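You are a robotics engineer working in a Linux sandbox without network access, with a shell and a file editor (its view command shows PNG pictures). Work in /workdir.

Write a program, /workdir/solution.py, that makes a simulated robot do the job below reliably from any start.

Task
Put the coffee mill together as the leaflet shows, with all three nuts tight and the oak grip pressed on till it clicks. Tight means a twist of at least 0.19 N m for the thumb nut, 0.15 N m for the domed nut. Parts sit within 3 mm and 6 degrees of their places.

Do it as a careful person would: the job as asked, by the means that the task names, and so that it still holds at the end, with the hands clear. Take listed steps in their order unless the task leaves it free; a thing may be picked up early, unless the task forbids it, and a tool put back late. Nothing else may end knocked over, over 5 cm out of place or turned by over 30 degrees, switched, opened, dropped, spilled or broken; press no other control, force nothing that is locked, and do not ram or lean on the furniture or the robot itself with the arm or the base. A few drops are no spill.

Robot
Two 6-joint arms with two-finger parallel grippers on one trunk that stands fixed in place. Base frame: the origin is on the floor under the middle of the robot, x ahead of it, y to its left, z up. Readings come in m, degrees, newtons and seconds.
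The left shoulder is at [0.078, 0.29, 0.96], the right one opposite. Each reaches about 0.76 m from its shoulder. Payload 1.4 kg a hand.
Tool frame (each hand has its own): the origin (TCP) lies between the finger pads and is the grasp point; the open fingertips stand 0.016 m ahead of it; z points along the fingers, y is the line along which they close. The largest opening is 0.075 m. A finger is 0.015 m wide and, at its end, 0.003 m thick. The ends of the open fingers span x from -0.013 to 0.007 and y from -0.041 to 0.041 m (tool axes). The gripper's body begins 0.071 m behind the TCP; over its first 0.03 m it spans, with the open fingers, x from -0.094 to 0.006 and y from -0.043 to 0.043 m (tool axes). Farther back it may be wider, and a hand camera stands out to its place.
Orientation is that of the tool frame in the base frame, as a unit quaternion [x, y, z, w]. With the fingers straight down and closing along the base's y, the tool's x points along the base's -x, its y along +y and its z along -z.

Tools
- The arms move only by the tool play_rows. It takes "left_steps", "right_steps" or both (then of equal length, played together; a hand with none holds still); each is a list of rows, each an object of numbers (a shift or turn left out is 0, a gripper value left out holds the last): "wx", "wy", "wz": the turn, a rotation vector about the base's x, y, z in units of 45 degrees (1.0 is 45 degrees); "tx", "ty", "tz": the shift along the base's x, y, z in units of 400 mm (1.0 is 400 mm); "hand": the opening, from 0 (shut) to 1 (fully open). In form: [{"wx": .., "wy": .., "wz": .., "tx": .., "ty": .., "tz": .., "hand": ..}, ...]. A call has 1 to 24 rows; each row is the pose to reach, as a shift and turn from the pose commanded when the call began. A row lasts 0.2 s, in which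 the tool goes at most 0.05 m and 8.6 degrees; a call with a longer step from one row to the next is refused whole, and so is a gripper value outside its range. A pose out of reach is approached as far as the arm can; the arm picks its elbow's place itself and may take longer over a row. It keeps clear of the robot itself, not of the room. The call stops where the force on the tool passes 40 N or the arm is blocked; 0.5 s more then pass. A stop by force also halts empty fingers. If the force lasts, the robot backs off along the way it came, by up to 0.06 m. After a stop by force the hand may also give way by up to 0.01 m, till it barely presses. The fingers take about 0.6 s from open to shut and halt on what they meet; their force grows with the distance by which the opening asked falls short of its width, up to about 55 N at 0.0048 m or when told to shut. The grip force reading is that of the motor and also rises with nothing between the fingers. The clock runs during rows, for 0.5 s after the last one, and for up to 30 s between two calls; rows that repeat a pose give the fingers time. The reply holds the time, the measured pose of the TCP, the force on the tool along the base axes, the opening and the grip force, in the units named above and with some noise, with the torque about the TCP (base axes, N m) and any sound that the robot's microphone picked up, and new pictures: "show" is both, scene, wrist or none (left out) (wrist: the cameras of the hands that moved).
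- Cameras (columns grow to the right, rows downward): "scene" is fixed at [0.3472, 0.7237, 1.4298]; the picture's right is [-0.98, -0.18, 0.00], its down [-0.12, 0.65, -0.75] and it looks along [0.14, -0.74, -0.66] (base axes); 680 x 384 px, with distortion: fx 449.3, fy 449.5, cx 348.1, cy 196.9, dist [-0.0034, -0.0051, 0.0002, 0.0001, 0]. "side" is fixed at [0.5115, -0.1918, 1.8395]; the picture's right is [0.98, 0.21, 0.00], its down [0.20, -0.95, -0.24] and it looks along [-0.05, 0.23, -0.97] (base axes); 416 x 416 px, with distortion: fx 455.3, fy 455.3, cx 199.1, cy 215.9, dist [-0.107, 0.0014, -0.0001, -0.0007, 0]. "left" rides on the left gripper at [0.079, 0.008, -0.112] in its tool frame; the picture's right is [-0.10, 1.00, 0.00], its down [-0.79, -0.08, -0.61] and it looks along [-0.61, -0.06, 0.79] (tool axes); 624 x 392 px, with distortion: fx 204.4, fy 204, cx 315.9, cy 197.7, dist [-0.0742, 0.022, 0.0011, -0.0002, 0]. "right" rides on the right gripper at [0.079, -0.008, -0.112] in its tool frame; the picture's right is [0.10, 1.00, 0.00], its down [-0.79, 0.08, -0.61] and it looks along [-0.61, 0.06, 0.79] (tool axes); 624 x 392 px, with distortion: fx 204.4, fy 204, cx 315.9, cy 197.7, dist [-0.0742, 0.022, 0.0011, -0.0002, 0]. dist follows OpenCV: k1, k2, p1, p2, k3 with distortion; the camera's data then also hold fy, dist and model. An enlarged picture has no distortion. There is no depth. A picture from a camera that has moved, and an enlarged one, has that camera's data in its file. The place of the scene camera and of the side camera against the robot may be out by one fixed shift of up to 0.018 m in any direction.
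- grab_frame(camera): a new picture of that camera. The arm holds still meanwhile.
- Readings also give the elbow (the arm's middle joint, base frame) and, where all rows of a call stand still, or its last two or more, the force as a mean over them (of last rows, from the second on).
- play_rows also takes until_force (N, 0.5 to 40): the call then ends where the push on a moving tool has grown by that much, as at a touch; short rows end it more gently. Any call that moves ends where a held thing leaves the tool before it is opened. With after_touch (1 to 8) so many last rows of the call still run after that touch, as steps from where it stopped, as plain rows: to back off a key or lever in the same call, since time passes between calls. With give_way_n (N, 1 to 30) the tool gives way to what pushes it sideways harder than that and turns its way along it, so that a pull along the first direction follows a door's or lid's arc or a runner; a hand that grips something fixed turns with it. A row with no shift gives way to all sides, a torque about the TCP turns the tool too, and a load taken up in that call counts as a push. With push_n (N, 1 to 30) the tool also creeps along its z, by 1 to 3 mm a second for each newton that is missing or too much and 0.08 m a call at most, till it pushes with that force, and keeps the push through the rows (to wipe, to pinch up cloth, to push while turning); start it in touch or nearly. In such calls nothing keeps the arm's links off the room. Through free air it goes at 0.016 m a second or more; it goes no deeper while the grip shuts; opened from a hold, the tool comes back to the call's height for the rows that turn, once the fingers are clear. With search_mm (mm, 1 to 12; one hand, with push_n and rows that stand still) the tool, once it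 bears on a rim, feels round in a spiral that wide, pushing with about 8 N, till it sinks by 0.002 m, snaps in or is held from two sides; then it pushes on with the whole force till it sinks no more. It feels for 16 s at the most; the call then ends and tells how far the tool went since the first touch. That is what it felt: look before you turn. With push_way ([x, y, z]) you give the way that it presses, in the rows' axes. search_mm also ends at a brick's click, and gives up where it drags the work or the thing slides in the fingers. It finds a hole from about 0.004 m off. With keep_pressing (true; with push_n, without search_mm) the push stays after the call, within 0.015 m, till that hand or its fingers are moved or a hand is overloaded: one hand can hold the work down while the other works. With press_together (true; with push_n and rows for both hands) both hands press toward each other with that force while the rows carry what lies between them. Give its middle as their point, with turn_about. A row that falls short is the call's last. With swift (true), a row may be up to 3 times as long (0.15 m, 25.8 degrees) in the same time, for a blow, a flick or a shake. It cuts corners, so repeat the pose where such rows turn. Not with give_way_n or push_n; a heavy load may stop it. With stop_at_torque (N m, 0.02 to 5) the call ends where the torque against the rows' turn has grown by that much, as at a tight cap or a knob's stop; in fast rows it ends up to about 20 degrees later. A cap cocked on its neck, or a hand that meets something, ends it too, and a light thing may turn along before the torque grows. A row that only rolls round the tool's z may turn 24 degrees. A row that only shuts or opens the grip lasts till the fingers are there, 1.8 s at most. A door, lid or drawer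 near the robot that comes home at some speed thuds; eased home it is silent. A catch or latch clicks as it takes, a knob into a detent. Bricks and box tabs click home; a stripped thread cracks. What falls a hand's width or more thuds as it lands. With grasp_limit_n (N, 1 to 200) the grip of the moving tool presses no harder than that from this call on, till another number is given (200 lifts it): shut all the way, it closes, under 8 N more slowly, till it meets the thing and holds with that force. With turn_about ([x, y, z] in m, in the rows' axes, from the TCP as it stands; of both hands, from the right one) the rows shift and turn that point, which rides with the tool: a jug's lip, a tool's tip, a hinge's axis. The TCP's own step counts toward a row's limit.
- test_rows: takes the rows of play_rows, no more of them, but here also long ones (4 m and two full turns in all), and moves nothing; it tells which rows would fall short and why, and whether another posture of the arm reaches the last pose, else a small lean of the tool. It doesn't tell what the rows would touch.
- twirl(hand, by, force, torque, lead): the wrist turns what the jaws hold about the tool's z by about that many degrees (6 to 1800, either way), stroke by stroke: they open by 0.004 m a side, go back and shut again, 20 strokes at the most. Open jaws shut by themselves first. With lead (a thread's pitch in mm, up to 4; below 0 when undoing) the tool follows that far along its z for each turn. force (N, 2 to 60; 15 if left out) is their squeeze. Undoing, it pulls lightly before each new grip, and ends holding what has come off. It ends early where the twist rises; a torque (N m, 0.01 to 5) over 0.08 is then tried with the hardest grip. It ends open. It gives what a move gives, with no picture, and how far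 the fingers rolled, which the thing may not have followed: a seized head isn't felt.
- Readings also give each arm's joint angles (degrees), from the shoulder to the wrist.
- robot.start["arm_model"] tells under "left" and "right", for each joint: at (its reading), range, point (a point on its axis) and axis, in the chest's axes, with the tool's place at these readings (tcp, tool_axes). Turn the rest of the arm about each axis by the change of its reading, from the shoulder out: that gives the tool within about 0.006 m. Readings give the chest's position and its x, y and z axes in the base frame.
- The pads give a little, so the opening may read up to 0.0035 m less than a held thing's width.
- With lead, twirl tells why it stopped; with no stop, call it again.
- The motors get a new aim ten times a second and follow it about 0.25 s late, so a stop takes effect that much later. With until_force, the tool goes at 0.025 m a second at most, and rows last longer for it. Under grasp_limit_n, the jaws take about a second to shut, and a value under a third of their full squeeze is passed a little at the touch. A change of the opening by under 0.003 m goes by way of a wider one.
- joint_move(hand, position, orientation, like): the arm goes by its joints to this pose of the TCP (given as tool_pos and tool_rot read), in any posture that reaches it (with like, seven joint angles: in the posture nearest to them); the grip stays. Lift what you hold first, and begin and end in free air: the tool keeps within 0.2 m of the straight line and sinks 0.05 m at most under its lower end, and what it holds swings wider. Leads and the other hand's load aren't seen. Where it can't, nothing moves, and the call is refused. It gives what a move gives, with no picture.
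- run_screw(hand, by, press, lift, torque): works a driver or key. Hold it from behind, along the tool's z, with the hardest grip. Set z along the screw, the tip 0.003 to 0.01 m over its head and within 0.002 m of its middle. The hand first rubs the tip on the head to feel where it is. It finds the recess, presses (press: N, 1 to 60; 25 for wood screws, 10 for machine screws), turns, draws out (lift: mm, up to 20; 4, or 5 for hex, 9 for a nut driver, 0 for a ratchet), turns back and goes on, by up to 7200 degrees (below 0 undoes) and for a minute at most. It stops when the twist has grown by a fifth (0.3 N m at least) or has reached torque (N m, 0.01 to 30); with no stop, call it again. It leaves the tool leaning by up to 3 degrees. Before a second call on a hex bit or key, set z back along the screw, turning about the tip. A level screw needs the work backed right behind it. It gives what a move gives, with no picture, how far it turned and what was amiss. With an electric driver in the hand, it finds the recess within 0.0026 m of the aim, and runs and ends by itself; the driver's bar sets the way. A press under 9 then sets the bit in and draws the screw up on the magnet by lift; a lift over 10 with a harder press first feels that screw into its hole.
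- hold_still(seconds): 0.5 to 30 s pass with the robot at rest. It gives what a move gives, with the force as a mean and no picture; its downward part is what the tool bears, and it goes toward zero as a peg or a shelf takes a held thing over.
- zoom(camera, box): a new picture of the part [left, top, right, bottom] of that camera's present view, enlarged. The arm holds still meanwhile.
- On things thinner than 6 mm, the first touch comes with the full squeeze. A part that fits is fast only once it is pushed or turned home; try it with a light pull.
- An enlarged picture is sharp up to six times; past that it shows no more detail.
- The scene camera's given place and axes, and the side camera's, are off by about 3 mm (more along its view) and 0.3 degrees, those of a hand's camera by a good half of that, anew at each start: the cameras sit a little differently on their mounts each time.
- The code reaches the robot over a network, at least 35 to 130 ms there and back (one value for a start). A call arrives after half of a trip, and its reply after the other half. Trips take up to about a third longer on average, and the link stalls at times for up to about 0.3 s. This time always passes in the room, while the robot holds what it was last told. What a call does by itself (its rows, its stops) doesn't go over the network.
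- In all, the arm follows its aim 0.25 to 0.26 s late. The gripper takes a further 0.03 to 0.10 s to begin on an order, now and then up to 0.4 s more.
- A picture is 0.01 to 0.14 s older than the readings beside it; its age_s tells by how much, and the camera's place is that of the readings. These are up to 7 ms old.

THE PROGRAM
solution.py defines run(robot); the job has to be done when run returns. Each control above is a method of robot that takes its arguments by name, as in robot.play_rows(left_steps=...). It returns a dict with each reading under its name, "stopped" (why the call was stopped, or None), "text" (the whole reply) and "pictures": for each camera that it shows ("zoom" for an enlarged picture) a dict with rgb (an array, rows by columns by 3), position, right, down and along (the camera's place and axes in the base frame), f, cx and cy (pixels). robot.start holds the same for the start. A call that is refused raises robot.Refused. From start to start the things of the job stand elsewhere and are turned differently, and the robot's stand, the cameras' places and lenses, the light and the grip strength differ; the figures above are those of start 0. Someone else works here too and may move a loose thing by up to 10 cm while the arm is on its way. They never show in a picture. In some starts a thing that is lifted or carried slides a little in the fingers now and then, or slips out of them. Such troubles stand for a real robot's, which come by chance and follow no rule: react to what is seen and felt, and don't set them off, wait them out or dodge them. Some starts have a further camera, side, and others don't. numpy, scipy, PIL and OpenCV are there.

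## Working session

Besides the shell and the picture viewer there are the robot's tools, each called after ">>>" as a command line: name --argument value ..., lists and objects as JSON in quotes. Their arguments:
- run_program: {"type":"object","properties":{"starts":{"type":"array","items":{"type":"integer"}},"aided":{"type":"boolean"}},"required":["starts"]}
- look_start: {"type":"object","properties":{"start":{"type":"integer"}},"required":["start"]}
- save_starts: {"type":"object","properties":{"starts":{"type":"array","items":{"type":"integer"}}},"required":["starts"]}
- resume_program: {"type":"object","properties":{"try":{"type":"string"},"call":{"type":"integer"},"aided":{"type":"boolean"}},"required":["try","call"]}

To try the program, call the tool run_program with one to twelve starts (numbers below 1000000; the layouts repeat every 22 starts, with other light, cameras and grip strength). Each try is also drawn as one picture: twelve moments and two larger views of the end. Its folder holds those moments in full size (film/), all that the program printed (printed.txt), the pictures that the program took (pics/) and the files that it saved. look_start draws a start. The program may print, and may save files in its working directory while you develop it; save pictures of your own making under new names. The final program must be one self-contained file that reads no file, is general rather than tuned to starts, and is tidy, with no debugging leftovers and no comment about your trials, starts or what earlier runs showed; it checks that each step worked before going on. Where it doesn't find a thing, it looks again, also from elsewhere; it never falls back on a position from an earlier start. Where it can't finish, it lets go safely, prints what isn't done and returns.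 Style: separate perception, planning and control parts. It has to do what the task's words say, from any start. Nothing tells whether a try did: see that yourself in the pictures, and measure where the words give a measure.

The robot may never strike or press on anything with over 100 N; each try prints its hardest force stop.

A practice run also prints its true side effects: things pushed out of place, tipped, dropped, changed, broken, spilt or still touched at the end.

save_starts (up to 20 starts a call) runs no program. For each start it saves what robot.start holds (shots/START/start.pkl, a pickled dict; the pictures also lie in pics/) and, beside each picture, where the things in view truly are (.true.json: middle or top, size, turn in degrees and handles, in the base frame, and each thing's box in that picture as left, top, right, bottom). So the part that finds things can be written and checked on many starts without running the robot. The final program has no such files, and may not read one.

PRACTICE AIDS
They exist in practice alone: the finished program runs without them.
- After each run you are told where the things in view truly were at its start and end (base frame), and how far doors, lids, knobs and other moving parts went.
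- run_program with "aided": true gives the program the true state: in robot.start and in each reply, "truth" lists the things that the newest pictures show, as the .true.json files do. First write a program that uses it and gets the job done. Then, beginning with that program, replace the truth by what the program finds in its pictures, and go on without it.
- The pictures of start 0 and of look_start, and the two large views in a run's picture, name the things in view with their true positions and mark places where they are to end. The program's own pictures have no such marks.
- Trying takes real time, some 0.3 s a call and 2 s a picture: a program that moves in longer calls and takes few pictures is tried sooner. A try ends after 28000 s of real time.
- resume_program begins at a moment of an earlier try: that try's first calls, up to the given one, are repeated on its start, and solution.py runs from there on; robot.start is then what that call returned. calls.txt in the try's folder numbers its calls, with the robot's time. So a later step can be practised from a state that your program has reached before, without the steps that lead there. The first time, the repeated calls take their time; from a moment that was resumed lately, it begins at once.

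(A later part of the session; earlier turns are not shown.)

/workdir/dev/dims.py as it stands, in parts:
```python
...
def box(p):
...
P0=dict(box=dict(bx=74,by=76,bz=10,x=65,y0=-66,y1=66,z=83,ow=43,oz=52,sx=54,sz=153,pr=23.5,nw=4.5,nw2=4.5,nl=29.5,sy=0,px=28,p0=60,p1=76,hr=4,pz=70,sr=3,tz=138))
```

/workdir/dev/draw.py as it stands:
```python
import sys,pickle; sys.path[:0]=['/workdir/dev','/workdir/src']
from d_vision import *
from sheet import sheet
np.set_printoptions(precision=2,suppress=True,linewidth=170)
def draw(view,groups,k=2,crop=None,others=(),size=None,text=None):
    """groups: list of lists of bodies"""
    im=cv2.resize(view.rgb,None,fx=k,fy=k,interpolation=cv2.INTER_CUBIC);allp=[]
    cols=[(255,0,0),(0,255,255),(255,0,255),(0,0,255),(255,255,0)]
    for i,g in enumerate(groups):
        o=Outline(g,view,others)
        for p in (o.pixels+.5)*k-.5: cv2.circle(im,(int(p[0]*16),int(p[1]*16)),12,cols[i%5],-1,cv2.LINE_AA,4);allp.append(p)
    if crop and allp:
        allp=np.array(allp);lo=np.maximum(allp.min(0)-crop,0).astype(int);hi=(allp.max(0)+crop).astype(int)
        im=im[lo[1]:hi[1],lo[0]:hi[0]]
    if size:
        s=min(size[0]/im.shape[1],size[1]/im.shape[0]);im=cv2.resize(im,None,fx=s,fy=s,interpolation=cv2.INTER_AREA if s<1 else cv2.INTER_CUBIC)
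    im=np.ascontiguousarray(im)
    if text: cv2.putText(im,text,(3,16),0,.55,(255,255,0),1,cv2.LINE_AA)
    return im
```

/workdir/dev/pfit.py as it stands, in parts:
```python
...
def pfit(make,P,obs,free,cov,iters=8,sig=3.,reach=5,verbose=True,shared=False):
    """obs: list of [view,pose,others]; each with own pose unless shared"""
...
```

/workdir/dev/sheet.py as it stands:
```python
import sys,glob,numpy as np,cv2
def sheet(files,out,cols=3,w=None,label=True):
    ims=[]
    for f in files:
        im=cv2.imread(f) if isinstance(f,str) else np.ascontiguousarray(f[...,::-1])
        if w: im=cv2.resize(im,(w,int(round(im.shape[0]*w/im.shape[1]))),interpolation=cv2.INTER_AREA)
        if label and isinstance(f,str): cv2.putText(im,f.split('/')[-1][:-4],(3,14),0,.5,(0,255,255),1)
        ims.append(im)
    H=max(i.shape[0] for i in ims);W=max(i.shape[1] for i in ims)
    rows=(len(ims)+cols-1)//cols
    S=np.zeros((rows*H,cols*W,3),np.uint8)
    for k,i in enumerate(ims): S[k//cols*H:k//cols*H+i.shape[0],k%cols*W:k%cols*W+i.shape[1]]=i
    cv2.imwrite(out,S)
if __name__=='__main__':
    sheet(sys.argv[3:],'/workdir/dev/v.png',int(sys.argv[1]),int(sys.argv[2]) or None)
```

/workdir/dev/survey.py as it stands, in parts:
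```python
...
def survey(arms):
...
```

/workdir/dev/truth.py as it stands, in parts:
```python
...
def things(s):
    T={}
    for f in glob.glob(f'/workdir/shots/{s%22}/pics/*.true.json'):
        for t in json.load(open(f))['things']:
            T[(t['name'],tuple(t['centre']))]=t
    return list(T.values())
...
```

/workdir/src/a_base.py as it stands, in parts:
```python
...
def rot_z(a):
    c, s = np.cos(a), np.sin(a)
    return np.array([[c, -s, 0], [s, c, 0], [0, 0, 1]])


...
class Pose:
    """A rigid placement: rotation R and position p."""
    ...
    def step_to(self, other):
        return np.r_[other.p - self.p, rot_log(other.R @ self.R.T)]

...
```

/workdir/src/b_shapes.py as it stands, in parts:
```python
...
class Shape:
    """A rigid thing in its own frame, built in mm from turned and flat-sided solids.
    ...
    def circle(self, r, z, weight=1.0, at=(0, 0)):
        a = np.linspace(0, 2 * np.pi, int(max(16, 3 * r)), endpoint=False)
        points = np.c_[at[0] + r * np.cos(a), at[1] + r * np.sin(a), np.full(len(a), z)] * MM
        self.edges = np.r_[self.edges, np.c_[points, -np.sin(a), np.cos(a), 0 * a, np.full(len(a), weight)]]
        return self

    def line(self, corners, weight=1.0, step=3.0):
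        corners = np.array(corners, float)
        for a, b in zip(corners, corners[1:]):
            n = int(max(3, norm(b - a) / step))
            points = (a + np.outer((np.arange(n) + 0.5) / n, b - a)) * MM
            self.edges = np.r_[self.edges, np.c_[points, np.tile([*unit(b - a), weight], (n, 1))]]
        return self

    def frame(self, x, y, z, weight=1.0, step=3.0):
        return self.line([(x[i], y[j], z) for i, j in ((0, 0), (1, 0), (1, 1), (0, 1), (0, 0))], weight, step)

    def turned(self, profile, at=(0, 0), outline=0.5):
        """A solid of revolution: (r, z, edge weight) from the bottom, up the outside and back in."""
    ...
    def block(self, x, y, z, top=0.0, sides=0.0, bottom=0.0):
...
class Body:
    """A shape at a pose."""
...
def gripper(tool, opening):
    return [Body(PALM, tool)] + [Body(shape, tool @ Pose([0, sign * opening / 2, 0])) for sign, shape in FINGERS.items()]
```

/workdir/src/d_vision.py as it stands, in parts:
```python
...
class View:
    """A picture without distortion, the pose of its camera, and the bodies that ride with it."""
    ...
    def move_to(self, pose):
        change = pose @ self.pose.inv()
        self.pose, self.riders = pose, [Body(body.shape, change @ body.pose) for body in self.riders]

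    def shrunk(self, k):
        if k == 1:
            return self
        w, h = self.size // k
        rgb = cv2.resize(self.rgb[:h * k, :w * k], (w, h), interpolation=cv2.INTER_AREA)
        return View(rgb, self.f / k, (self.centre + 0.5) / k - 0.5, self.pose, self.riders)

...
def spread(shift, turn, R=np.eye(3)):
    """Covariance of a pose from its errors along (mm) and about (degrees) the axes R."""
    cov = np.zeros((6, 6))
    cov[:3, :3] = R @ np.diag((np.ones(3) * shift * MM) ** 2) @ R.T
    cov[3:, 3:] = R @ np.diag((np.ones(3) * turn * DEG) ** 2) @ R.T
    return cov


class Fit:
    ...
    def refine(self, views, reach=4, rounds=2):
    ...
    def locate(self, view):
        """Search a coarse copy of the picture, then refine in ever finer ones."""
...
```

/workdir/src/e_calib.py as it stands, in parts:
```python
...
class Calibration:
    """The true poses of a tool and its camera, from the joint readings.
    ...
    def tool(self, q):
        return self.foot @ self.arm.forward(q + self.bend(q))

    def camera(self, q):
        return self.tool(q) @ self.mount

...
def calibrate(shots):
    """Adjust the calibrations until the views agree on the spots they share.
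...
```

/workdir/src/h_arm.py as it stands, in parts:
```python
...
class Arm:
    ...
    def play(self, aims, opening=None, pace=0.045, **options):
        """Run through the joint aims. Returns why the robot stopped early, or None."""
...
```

```bash
cd /workdir/dev; cat > load.py <<'EOF'
import os;os.environ['OPENBLAS_NUM_THREADS']='1'
from draw import *
from e_calib import *
import time,truth
def load(folder,cache=True):
    D=pickle.load(open(folder+'/survey.pkl','rb'));C={s:Calibration(s,D['start']) for s in SIDES};shots=[];zooms=[]
    for side,q,vs in D['raw']:
        c=C[side];V=[View(*v,c.camera(q),gripper(c.tool(q),.075)) for v in vs];shots.append((c,q,V[0]));zooms.append(V[1:])
    cf=folder+'/cal.pkl'
    if cache and os.path.exists(cf):
        vals,poses,X=pickle.load(open(cf,'rb'))
        for s in SIDES: C[s].values=vals[s]
        for (_,_,v),P in zip(shots,poses): v.move_to(Pose(*P))
    else:
        t=time.time();X=calibrate(shots);play,miss,cnt=calibrate.debug
        print(folder[-9:],'t %.1f'%(time.time()-t),len(X),'med',np.median(miss).round(2),'obs',cnt,'play rms',(play.std(0)/([MM]*3+[DEG]*3)))
        for s in SIDES: v=C[s].values;print('   foot',v[:3]/MM,v[3:6]/DEG,'off',v[6:12]/DEG,'sag',v[13:17]/DEG,'mount',v[18:21]/MM)
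        pickle.dump(({s:C[s].values for s in SIDES},[(v.pose.p,v.pose.R) for _,_,v in shots],X),open(cf,'wb'))
    for (_,_,v),Z in zip(shots,zooms):
        for z in Z: z.move_to(v.pose)
    close=[(i,View(rgb,f,c,shots[k][2].pose,shots[k][2].riders),k) for k,i,rgb,f,c in D.get('close',[])]
    T=D.get('T') or truth.things(int(folder.split('start')[-1]))
    return dict(C=C,shots=shots,views=[s[2] for s in shots],zooms=sum(zooms,[]),close=close,T=T,X=X)
RUNS=['/workdir/runs/014_start142','/workdir/runs/014_start137','/workdir/runs/014_start139','/workdir/runs/013_start141']
if __name__=='__main__':
    for f in RUNS:
        D=load(f,False);z=D['X'][:,2];print('   z hist',np.histogram(z,np.arange(.70,.80,.005))[0])
    sheet([v.rgb for v in D['views'][:10]]+[v.rgb for v in D['zooms'][6:8]],'/workdir/dev/v.png',4,470)
EOF
python3 load.py
```

```text
_start142 t 2.5 163 med 0.19 obs [ 60  64  40  89   1 166  51  12   4  97 104   4   6  72   0 142  35   0  44 110] play rms [0.12 0.14 0.06 0.05 0.05 0.15]
   foot [ 2.94 -2.75  7.27] [ 0.48 -0.78  0.36] off [0.36 1.33 0.48 0.22 1.39 1.41] sag [0.33 0.63 1.63 2.11] mount [ 0.25 -0.21 -0.01]
   foot [-7.13 -3.93 -1.16] [ 0.41 -0.2   0.12] off [ 0.12 -0.18 -0.67 -1.72 -0.3   0.09] sag [1.35 0.71 0.97 1.57] mount [ 0.74  1.67 -0.48]
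   z hist [ 0  0  0  0  0  0  0  0  0  7 17  3  7  2  4  2  2  5  1  2]
_start137 t 2.5 89 med 0.2 obs [65 54 47 74  0 29  3  6  0 69 39  0  0 75  7 73 14 37 19 49] play rms [0.15 0.13 0.09 0.06 0.08 0.13]
   foot [19.59 -3.21  2.14] [ 0.82 -0.7   0.45] off [ 0.45  0.97 -0.48  5.87  1.91 -1.41] sag [0.47 0.16 4.05 5.41] mount [ 0.46  2.5  -0.71]
   foot [-3.53 -8.05  5.72] [ 0.39 -0.9   0.08] off [ 0.08  0.93  0.47 -1.39 -0.14  2.76] sag [0.98 0.26 0.65 2.61] mount [-2.45  0.35  1.03]
   z hist [0 0 0 0 0 0 0 0 0 2 1 7 7 2 0 0 2 1 2 2]
_start139 t 2.5 200 med 0.21 obs [129   9  19  43  12 118   8  23  54 188  56 129  99 131  22 152  50  16  25  96] play rms [0.13 0.15 0.13 0.05 0.08 0.15]
   foot [-0.72 -0.27  6.83] [-0.14 -0.58  0.  ] off [ 0.    0.7   0.35 -0.79 -0.51  1.38] sag [0.95 1.79 0.79 4.38] mount [0.08 0.   0.18]
   foot [-3.32 -1.94  2.95] [ 0.05 -1.01 -0.07] off [-0.07  0.86  0.61 -1.22  0.17  2.25] sag [ 0.73 -0.51  3.78  7.49] mount [ 0.8   1.24 -1.18]
   z hist [ 0  0  0  0  0  0  0  0  2  1  7  3  9 10  7  1  5  5  5  4]
_start141 t 2.4 217 med 0.2 obs [ 59 155 146 113   1 105  21  24  14 126 133  11  13  47   6 133  34  23  92 152] play rms [0.2  0.13 0.12 0.04 0.07 0.14]
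   foot [ 1.7  -2.36  0.88] [-0.1  -0.87  0.21] off [ 0.21  0.77 -0.39  1.14  0.57  3.32] sag [0.85 0.29 2.54 6.3 ] mount [ 0.73  3.14 -1.9 ]
   foot [2.85 4.69 5.63] [-0.01 -1.13 -0.05] off [-0.05  0.67  0.82  0.35  0.81 -5.2 ] sag [1.4  0.76 1.91 2.95] mount [-1.38  2.34 -0.21]
   z hist [ 0  0  0  0  0  0  0  0  2  4 11  7  7 11  8  7  6  7  2  2]
```

View /workdir/dev/v.png

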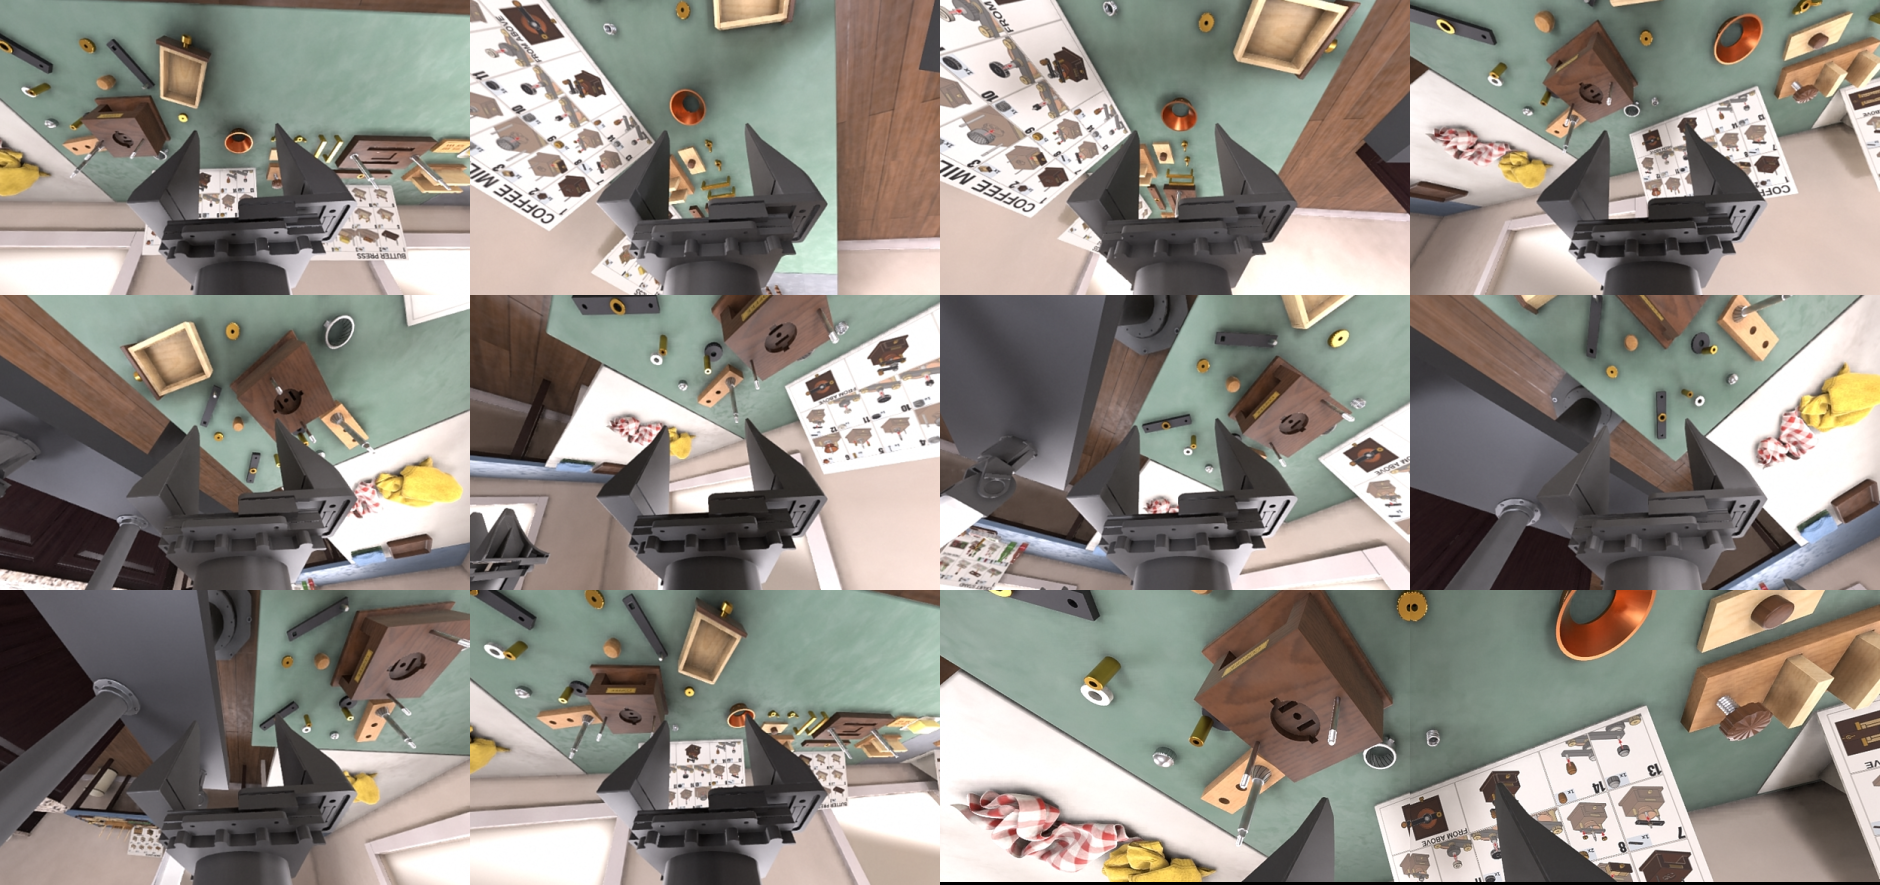

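```bash
cd /workdir/dev; cat >> dims.py <<'EOF'
P0['box'].update(z=86,oz=55,p0=65,p1=80,tz=138,pz=73,bz=12,pr=24,nl=30)
def disc(p): return Shape().turned([(p['h'],0,.3),(p['r0'],0,.6),(p['r0'],p['z']-.3,0),(p['r'],p['z'],1),(p['h'],p['z'],1),(p['h'],0,0)])
def ring(p):
    s=Shape().turned([(p['hb'],0,.5),(p['r'],0,.3),(p['r'],p['z']-.3,0),(p['rt'],p['z'],1),(p['h'],p['z'],1),(p['hb'],0,0)])
    s.block((-p['w'],p['w']),(p['r']-.5,p['l']),(p['z0'],p['z1']),top=1).block((-p['w2'],p['w2']),(-p['l'],.5-p['r']),(p['z0'],p['z1']),top=1);return s
def hopper(p): return Shape().turned([(p['hb'],0,.5),(p['r0'],0,.5),(p['r0'],p['z1'],.5),(p['r'],p['z'],1),(p['h'],p['z'],1),(p['h1'],p['z2'],.7),(p['hb'],0,0)])
def bridge(p):
    s=Shape().block((-p['x'],p['x']),(-p['y'],p['y']),(0,p['z']),1,.3,.7).turned([(p['h'],p['z'],0),(p['r'],p['z'],.7),(p['r'],p['z2'],1),(p['h'],p['z2'],1),(p['h'],p['z'],0)])
    for a in(-1,1): s.circle(p['hr'],p['z'],1,(a*p['sx'],0))
    return s
def crank(p):
    s=Shape().block((p['x0'],p['x1']),(-p['y'],p['y']),(0,p['z']),1,.3,.7).frame((-p['s'],p['s']),(-p['s'],p['s']),p['z'],1,1.5)
    return s.turned([(p['r'],p['z'],.3),(p['r'],p['z2']-1,0),(p['rt'],p['z2'],1),(0,p['z2'],0)],at=(p['px'],0))
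def dome(p): return Shape().turned([(0,0,0),(p['r'],0,.5),(p['r'],p['z'],.7),(p['r1'],p['z'],.7),(p['r2'],p['z']+3,0),(p['r3'],p['z']+6,0),(p['r4'],p['z2']-.7,0),(0,p['z2'],0)])
def grip(p): return Shape().turned([(0,0,0),(p['r0'],0,.7),(p['r1'],10,0),(p['r'],p['z1'],.5),(p['r2'],p['z2'],.3),(p['r3'],p['z'],.5),(0,p['z'],0)],outline=1)
def drawer(p):
    s=Shape().block((-p['fx'],p['fx']),(p['fy'],0),(p['f0'],p['fz']),1,.5,.5)
    x,xi,y,yi,y0,z=[p[k] for k in 'x xi y yi y0 z'.split()]
    s.block((-x,-xi),(0,y),(0,z)).block((xi,x),(0,y),(0,z)).block((-xi,xi),(yi,y),(0,z)).block((-xi,xi),(0,y0),(0,z)).block((-xi,xi),(0,y),(0,p['b']))
    s.line([(-x,0,z),(-x,y,z),(x,y,z),(x,0,z)]).line([(-x,0,0),(-x,y,0),(x,y,0),(x,0,0)],.5).frame((-xi,xi),(y0,yi),z,.8).frame((-xi,xi),(y0,yi),p['b'],.2)
    for a in(-x,x): s.line([(a,y,0),(a,y,z)],.5)
    return s
def spindle(p):
    s=Shape().turned([(0,0,0),(4,0,0),(4,p['z0'],0),(p['r0'],p['z0'],.7),(p['r1'],p['z1'],.7),(p['r'],p['z1'],.5),(p['r'],p['z2'],.7),(p['rt'],p['z2'],0),(p['rt'],p['z3'],0),(p['rt'],p['z']-1,0),(p['rt']-1,p['z'],.5),(0,p['z'],0)],outline=1)
    return s
def rack(p):
    s=Shape().block((p['x0'],p['x1']),(-p['y'],p['y']),(0,p['z']),1,.5,.7)
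    for a in(0,p['d'],2*p['d']): s.circle(p['h'],p['z'],.7*(a!=0)+1e-3,(a,0))
    return s
MAKE={'mill box':(box,P0['box'],[]),
'thumb nut':(disc,dict(h=3.2,r0=12,r=11.5,z=12),['z']),'long brass spacer':(disc,dict(h=3.4,r0=7,r=6.8,z=42),['z']),'grind wheel':(disc,dict(h=5.5,r0=20,r=19.5,z=12),['z']),
'nylon collar':(disc,dict(h=5.5,r0=12.3,r=12,z=10),['z']),'coil spring':(disc,dict(h=6.5,r0=9,r=8.7,z=15),[]),
'ring burr':(ring,dict(hb=15,r=23,rt=22.7,z=20,h=20,w=4,w2=4,l=29,z0=0,z1=8),['z','z0']),
'copper hopper':(hopper,dict(hb=23.5,r0=26,z1=9,r=42,z=41,h=39,h1=21,z2=9),['z']),
'iron bridge':(bridge,dict(x=66,y=12,z=12,h=5.4,r=10,z2=16,hr=3.5,sx=54),['z2']),
'iron crank':(crank,dict(x0=-11,x1=97,y=9.5,z=12,s=3.8,r=3.2,rt=2.3,z2=34,px=86),['z2']),
'domed nut':(dome,dict(r=12,z=14,r1=10.5,r2=9.8,r3=7.8,r4=4,z2=23),['z2']),
'oak grip':(grip,dict(r0=9,r1=11.3,r=13,z1=20,r2=12.5,z2=32,r3=9,z=37),['z']),
'grounds drawer':(drawer,dict(fx=50,fy=-10,f0=0,fz=46,x=42,xi=35,y=115,yi=108,y0=7,z=40,b=5),['fz','f0']),
'burr spindle':(spindle,dict(z0=13,r0=14,r1=7,z1=33,r=5,z2=120,rt=3,z3=130,z=145),['z','z3'])}
def guess(t,S):
    c=S.centre;R=rot_z(t['yaw']*DEG);p=np.array(t['centre'])-R@c;p[2]=t['foot_top_z'][0];return Pose(p,R)
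EOF
cat > m3.py <<'EOF'
from load import *
from pfit import pfit
import dims,json
DS=[load(f) for f in RUNS[:3]]
names=sys.argv[1:] or list(dims.MAKE)
# gauge: box fit on the plain views
ims=[];out={}
for D in DS:
    t=[t for t in D['T'] if t['name']=='mill box'][0];S=dims.box(dims.P0['box']);g=dims.guess(t,S);vs=D['views']
    F=Fit([Body(S,g)],spread(15,2)).refine([v.shrunk(3) for v in vs],5,3).refine([v.shrunk(2) for v in vs]).refine(vs)
    D['G']=F.pose@g.inv();print('gauge',round(F.quality,2),g.step_to(F.pose)/([MM]*3+[DEG]*3))
for name in names:
    make,P,fixed=dims.MAKE[name];S=make(P);obs=[]
    for D in DS:
        for i,v,k in D['close']:
            t=D['T'][i]
            if t['name']!=name or t['tilt']>1: continue
            F=Fit([Body(S,D['G']@dims.guess(t,S))],spread(4,.5 if name not in('mill box','grounds drawer') else 1)).locate(v)
            if F.shown>15: obs.append((F.quality,[v,F.pose,()]))
    obs.sort(key=lambda x:-x[0]);obs=[o for q,o in obs[:max(6,len(obs)*2//3)]][:20]
    print(name,len(obs));cov=spread(1.5,.4) if name not in('mill box','grounds drawer') else spread(2,1)
    for r in range(2): P=pfit(make,P,obs,[k for k in P if k not in fixed],cov,iters=6,reach=7,verbose=r)
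    S=make(P);out[name]=P
    ims+=[draw(o[0],[[Body(S,o[1])]],2,14,size=(310,260)) for o in obs[:1]+obs[3:4]]
sheet(ims,'/workdir/dev/v.png',6)
EOF
time python3 m3.py
```

```text
gauge 0.68 [ 0.62 -0.25  2.34  0.47  1.15  0.75]
gauge 0.75 [-4.03 -2.56  7.28  0.47  0.37 -0.12]
gauge 0.67 [ 0.42 -1.16  0.15  0.12  0.94 -0.01]
mill box 19
Q [0.85 0.89 0.87 0.86 0.84 0.84 0.83 0.81 0.79 0.82 0.8  0.85 0.83 0.77]
bx=74.17(0.07) by=75.41(0.08) bz=12.10(0.07) x=65.17(0.06) y0=-64.13(0.07) y1=66.36(0.07) z=86.60(0.10) ow=45.09(0.06) oz=54.64(0.09) sx=54.23(0.05) sz=153.68(0.16) pr=24.45(0.02) nw=4.56(0.02) nw2=4.55(0.02) nl=29.50(0.03) sy=1.15(0.03) px=28.16(0.05) p0=65.52(0.10) p1=80.82(0.10) hr=4.01(3.00) pz=73.01(3.00) sr=2.80(0.01) tz=138.49(0.15)
thumb nut 20
Q [0.93 0.92 0.93 0.92 0.94 0.93 0.93 0.93 0.91 0.93 0.88 0.89 0.9  0.88]
h=3.30(0.01) r0=12.01(0.02) r=11.44(0.01)
long brass spacer 20
Q [0.96 0.97 0.92 0.9  0.89 0.95 0.98 0.91 0.93 0.9  0.89 0.94 0.86 0.89]
h=3.23(0.01) r0=7.25(0.01) r=6.80(0.01)
grind wheel 11
Q [0.83 0.82 0.84 0.73 0.75 0.73 0.75 0.73 0.72 0.61 0.72]
h=6.28(0.02) r0=19.85(0.03) r=19.58(0.03)
nylon collar 9
Q [0.92 0.85 0.86 0.9  0.74 0.64 0.87 0.79 0.87]
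h=6.21(0.02) r0=12.62(0.03) r=12.28(0.02)
coil spring 18
Q [0.85 0.86 0.79 0.8  0.78 0.8  0.8  0.76 0.81 0.76 0.78 0.77 0.77 0.77]
h=6.60(0.02) r0=9.05(0.02) r=8.69(0.01) z=14.57(0.07)
ring burr 16
Q [0.88 0.87 0.88 0.89 0.86 0.85 0.88 0.86 0.86 0.84 0.86 0.85 0.84 0.84]
hb=15.82(0.03) r=23.36(0.03) rt=22.67(0.02) h=20.08(0.02) w=3.99(0.03) w2=3.84(0.04) l=28.41(0.03) z1=8.71(0.04)
copper hopper 16
Q [0.94 0.91 0.93 0.87 0.87 0.84 0.89 0.92 0.87 0.86 0.89 0.82 0.79 0.86]
hb=25.37(0.04) r0=28.04(0.04) z1=10.74(0.04) r=42.28(0.03) h=39.04(0.03) h1=21.06(0.02) z2=11.05(0.04)
iron bridge 16
Q [0.96 0.93 0.94 0.92 0.93 0.92 0.92 0.9  0.92 0.91 0.89 0.91 0.88 0.89]
x=66.14(0.06) y=12.01(0.01) z=11.82(0.02) h=6.31(0.02) r=10.62(0.02) hr=3.54(0.01) sx=54.15(0.05)
iron crank 14
Q [0.89 0.83 0.87 0.83 0.78 0.78 0.8  0.68 0.72 0.71 0.75 0.8  0.72 0.61]
x0=-10.98(0.04) x1=96.99(0.11) y=9.47(0.01) z=11.66(0.05) s=4.09(0.02) r=3.91(0.04) rt=2.63(0.02) px=86.41(0.10)
domed nut 13
Q [0.84 0.81 0.81 0.74 0.72 0.72 0.74 0.71 0.75 0.73 0.71 0.73 0.74]
r=11.95(0.02) z=14.14(0.08) r1=10.56(0.03) r2=10.37(0.10) r3=7.69(0.32) r4=4.01(3.00)
oak grip 18
Q [0.53 0.51 0.5  0.45 0.55 0.47 0.44 0.51 0.43 0.43 0.43 0.47 0.39 0.41]
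r0=9.28(0.05) r1=11.72(0.04) r=13.11(0.03) z1=18.81(0.12) r2=13.19(0.03) z2=30.94(0.09) r3=9.73(0.04)
grounds drawer 12
Q [0.82 0.78 0.76 0.63 0.61 0.68 0.67 0.67 0.62 0.59 0.68 0.64]
fx=49.29(0.10) fy=-9.51(0.03) x=41.78(0.05) xi=35.00(0.05) y=115.06(0.14) yi=107.95(0.13) y0=7.41(0.03) z=40.49(0.05) b=5.74(0.09)
burr spindle 20
Q [0.81 0.75 0.76 0.67 0.64 0.68 0.66 0.62 0.64 0.64 0.61 0.62 0.58 0.57]
z0=13.46(0.17) r0=13.88(0.03) r1=7.08(0.02) z1=33.08(0.15) r=5.05(0.01) z2=120.35(0.07) rt=2.99(0.02)
real	0m24.761s
user	0m22.516s
sys	0m1.073s
```

View /workdir/dev/v.png

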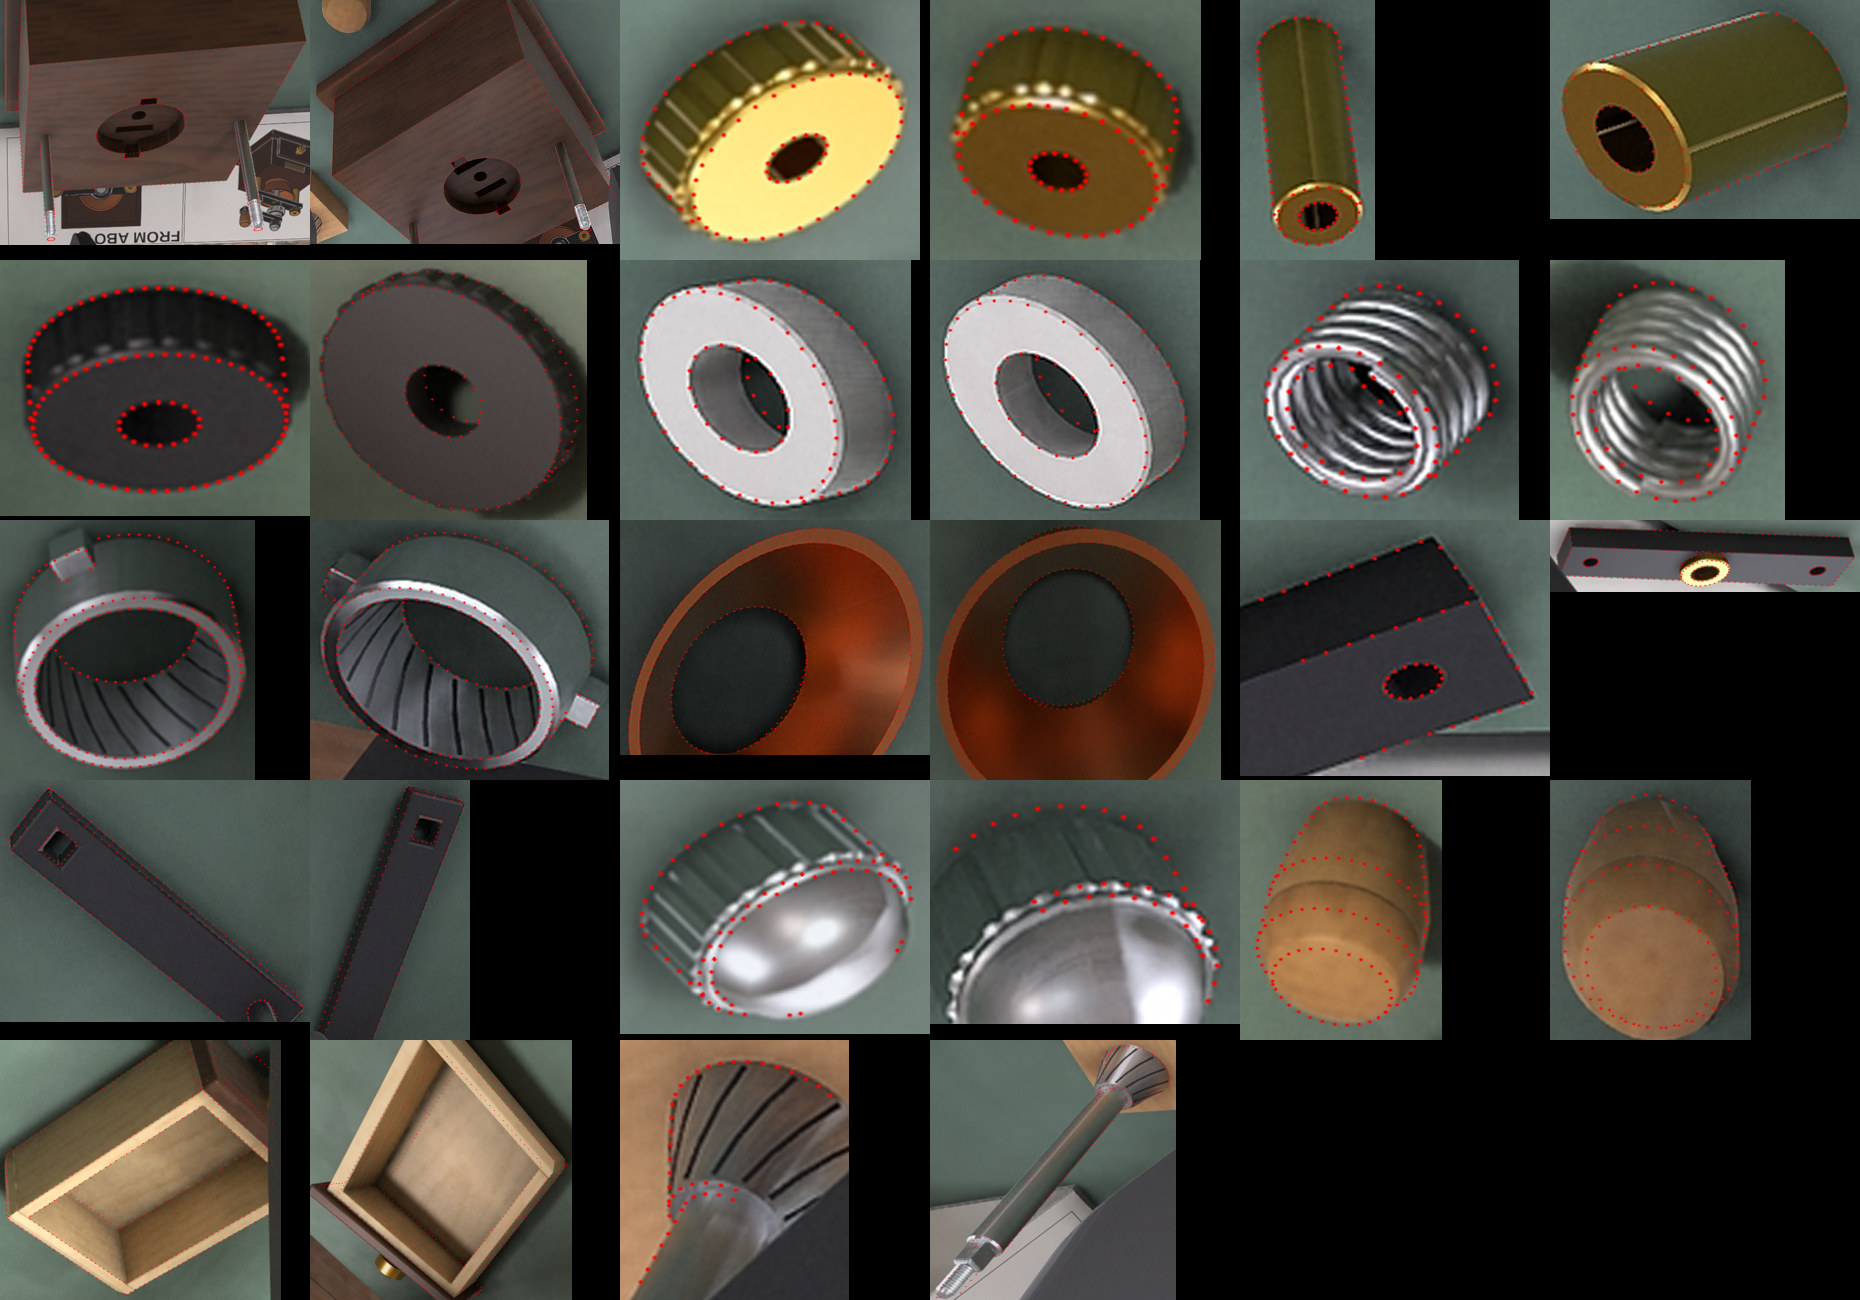

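```bash
cd /workdir/dev; cat >> dims.py <<'EOF'
def box(p):
    s=Shape();bx,by0,by1,bz,x,y,z,ow,oz,sx,sz,pr,nw,nl=[p[k] for k in 'bx by0 by1 bz x y z ow oz sx sz pr nw nl'.split()]
    s.block((-bx,bx),(by0,by1),(0,bz),0,.5,0).frame((-bx,bx),(by0,by1),p['b0'],.5).frame((-bx+p['c'],bx-p['c']),(by0+p['c'],by1-p['c']),bz,.7)
    s.block((-x,x),(-y,y),(oz,z),top=1).block((-x,-ow),(-y,y),(bz,oz)).block((ow,x),(-y,y),(bz,oz)).block((-ow,ow),(y-10,y),(bz,oz))
    for a in(-x,x):
        for b in(-y,y): s.line([(a,b,bz),(a,b,z)],.7)
    s.line([(-ow,-y,bz),(-ow,-y,oz),(ow,-y,oz),(ow,-y,bz)],.7)
    s.line([(-ow,-y,bz),(-x,-y,bz),(-x,y,bz),(x,y,bz),(x,-y,bz),(ow,-y,bz)],.3)
    s.circle(pr,z,1)
    for k in(-1,1): s.line([(-nw,k*pr,z),(-nw,k*nl,z),(nw,k*nl,z),(nw,k*pr,z)],1,1)
    py=-y-p['pt'];s.line([(-p['px'],py,p['p0']),(p['px'],py,p['p0']),(p['px'],py,p['p1']),(-p['px'],py,p['p1']),(-p['px'],py,p['p0'])],1)
    s.solids.pop(1);s.hulls.pop(1);s.block((-x,x),(-y,-pr-1),(oz,z)).block((-x,x),(pr+1,y),(oz,z)).block((-x,-pr-1),(-y,y),(oz,z)).block((pr+1,x),(-y,y),(oz,z)).turned([(pr+1,z,0),(pr,z,0),(pr,p['pz'],0),(0,p['pz'],0)])
    s.circle(p['hr'],p['pz'],1)
    for k in(-1,1): s.frame((-p['kx'],p['kx']),(k*p['k0'],k*p['k1']),p['pz'],1,2)
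    for a in(-sx,sx): s.turned([(p['sr'],z,0),(p['sr'],p['tz'],1),(p['sr2'],p['tz']+.01,0),(p['sr2'],sz-1.6,0),(p['sr3'],sz,1),(0,sz,0)],at=(a,0),outline=1)
    return s
P0['box']=dict(bx=74,by0=-77,by1=74,bz=12,b0=.5,c=.5,x=65,y=65,z=86,ow=45,oz=54.4,sx=54,sz=150.5,pr=24.4,nw=4.5,nl=29.4,px=28,p0=65,p1=80.5,pt=.5,hr=4.5,pz=73,sr=2.8,sr2=3,sr3=1.8,tz=136,kx=11,k0=11,k1=17)
MAKE['mill box']=(box,P0['box'],['x','bz'])
def grip(p): return Shape().turned([(0,0,0),(p['r0'],0,.7),(p['r1'],8,0),(p['r2'],16,0),(p['r'],p['z1'],1),(p['r3'],30,0),(p['r4'],34,0),(p['r5'],p['z'],.3),(0,p['z'],0)],outline=1)
MAKE['oak grip']=(grip,dict(r0=9,r1=11,r2=12.6,r=13,z1=23,r3=12.8,r4=11.5,r5=9,z=37),['z'])
def dome(p): return Shape().turned([(0,0,0),(p['r'],0,.5),(p['r'],p['z']-.6,.5),(p['r1'],p['z'],.7),(p['r2'],17,0),(p['r3'],19.5,0),(p['r4'],21.5,0),(p['r5'],23.2,0),(0,p['z2'],0)],outline=.7)
MAKE['domed nut']=(dome,dict(r=12,z=14,r1=10.5,r2=10,r3=8.5,r4=6,r5=2.5,z2=23.4),['z2'])
def spindle(p):
    s=Shape().turned([(0,0,0),(4,0,0),(4,p['z0'],0),(p['r0'],p['z0'],.7),(p['r1'],p['z1'],.7),(p['r'],p['z1'],.5),(p['r'],p['z2']-1,.7),(p['r2'],p['z2'],.3),(p['rt'],p['z2'],0),(p['rt'],p['z3'],0)],outline=1)
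    s.bands[-1,6]=0
    s.block((-p['s'],p['s']),(-p['s'],p['s']),(p['z2'],p['z3']),1,1,.5)
    return s.turned([(p['rt'],p['z3'],0),(p['rt'],p['z']-1.6,0),(p['r3'],p['z'],.7),(0,p['z'],0)],outline=1)
MAKE['burr spindle']=(spindle,dict(z0=13.4,r0=14,r1=7,z1=33,r=5,z2=120.5,r2=4.5,rt=3,z3=130,s=3.5,z=143,r3=1.7),['z0'])
def disc2(p): return Shape().turned([(p['h'],0,0),(p['r0']-.3,0,.6),(p['r0'],p['c0'],0),(p['r0'],p['z']-p['c'],.5),(p['r'],p['z'],1),(p['h'],p['z'],1),(p['h'],p['hz'],.3),(p['h'],0,0)])
MAKE['long brass spacer']=(disc2,dict(h=3.3,r0=7.2,r=6.5,z=42,c=.6,c0=.4,hz=1),['z','c0','hz'])
MAKE['nylon collar']=(disc2,dict(h=6.2,r0=12.6,r=12,z=10,c=.6,c0=.4,hz=2),['z','c0'])
MAKE['thumb nut']=(disc2,dict(h=3.3,r0=12,r=11.3,z=12,c=.8,c0=.4,hz=1),['z','c0','hz'])
MAKE['grind wheel']=(disc2,dict(h=6.2,r0=20,r=19.3,z=12,c=.8,c0=.4,hz=2),['z','c0'])
MAKE['grounds drawer']=(drawer,dict(fx=49.3,fy=-9.5,f0=0,fz=45.5,x=42,xi=35,y=115,yi=108,y0=7,z=40,b=5.7),['f0'])
EOF
sed -i 's/size=(310,260)/size=(460,400)/; s/v.png.,6)/v.png",4)/; s#sheet(ims,./workdir#sheet(ims,"/workdir#' m3.py; python3 m3.py 'mill box' 'oak grip' 'domed nut' 'burr spindle' 'grounds drawer' 'long brass spacer' 'nylon collar' 'thumb nut' 'grind wheel' | grep -v '^Q'; python3 - <<'EOF'
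import cv2
im=cv2.imread('/workdir/dev/v.png');cv2.imwrite('/workdir/dev/v.png',im[:1200])
EOF
```

```text
gauge 0.7 [-0.66 -0.14  2.58  0.4   0.74  0.65]
gauge 0.77 [-3.83 -2.46  7.17  0.24  0.58 -0.16]
gauge 0.69 [-0.24 -1.06  0.16  0.18  0.44  0.16]
mill box 19
bx=74.03(0.03) by0=-76.58(0.04) by1=73.92(0.04) b0=-0.08(0.09) c=0.29(0.03) y=65.00(0.01) z=86.26(0.04) ow=45.03(0.03) oz=54.33(0.05) sx=54.06(0.01) sz=151.45(0.05) pr=24.38(0.01) nw=4.55(0.01) nl=29.40(0.02) px=28.09(0.03) p0=65.77(0.06) p1=80.99(0.06) pt=0.37(0.02) hr=4.45(0.03) pz=74.47(0.05) sr=2.79(0.01) sr2=2.99(0.01) sr3=1.97(0.01) tz=136.69(0.05) kx=10.94(0.04) k0=10.96(0.03) k1=16.97(0.04)
oak grip 18
r0=9.63(0.05) r1=11.37(0.04) r2=13.02(0.04) r=13.25(0.02) z1=23.95(0.07) r3=13.35(0.04) r4=11.59(0.06) r5=9.54(0.05)
domed nut 13
r=11.97(0.02) z=14.29(0.09) r1=10.76(0.03) r2=10.22(0.08) r3=8.19(0.17) r4=7.20(0.19) r5=2.51(3.00)
burr spindle 20
r0=13.75(0.02) r1=7.11(0.02) z1=32.88(0.06) r=5.11(0.01) z2=120.72(0.13) r2=4.56(0.06) rt=3.02(0.02) z3=129.71(0.13) s=3.45(0.02) z=142.90(0.14) r3=2.00(0.02)
grounds drawer 12
fx=49.32(0.10) fy=-9.35(0.03) fz=46.02(0.11) x=41.82(0.06) xi=34.97(0.05) y=115.26(0.16) yi=108.23(0.15) y0=7.05(0.03) z=40.38(0.08) b=5.99(0.10)
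long brass spacer 20
h=3.21(0.01) r0=7.22(0.01) r=6.74(0.01) c=0.62(0.03)
nylon collar 9
h=6.17(0.02) r0=12.62(0.02) r=12.19(0.02) c=0.63(0.04) hz=1.22(0.09)
thumb nut 20
h=3.26(0.01) r0=12.00(0.02) r=11.28(0.01) c=1.10(0.03)
grind wheel 11
h=6.26(0.02) r0=19.84(0.03) r=19.40(0.03) c=0.56(0.04) hz=1.16(0.17)
```

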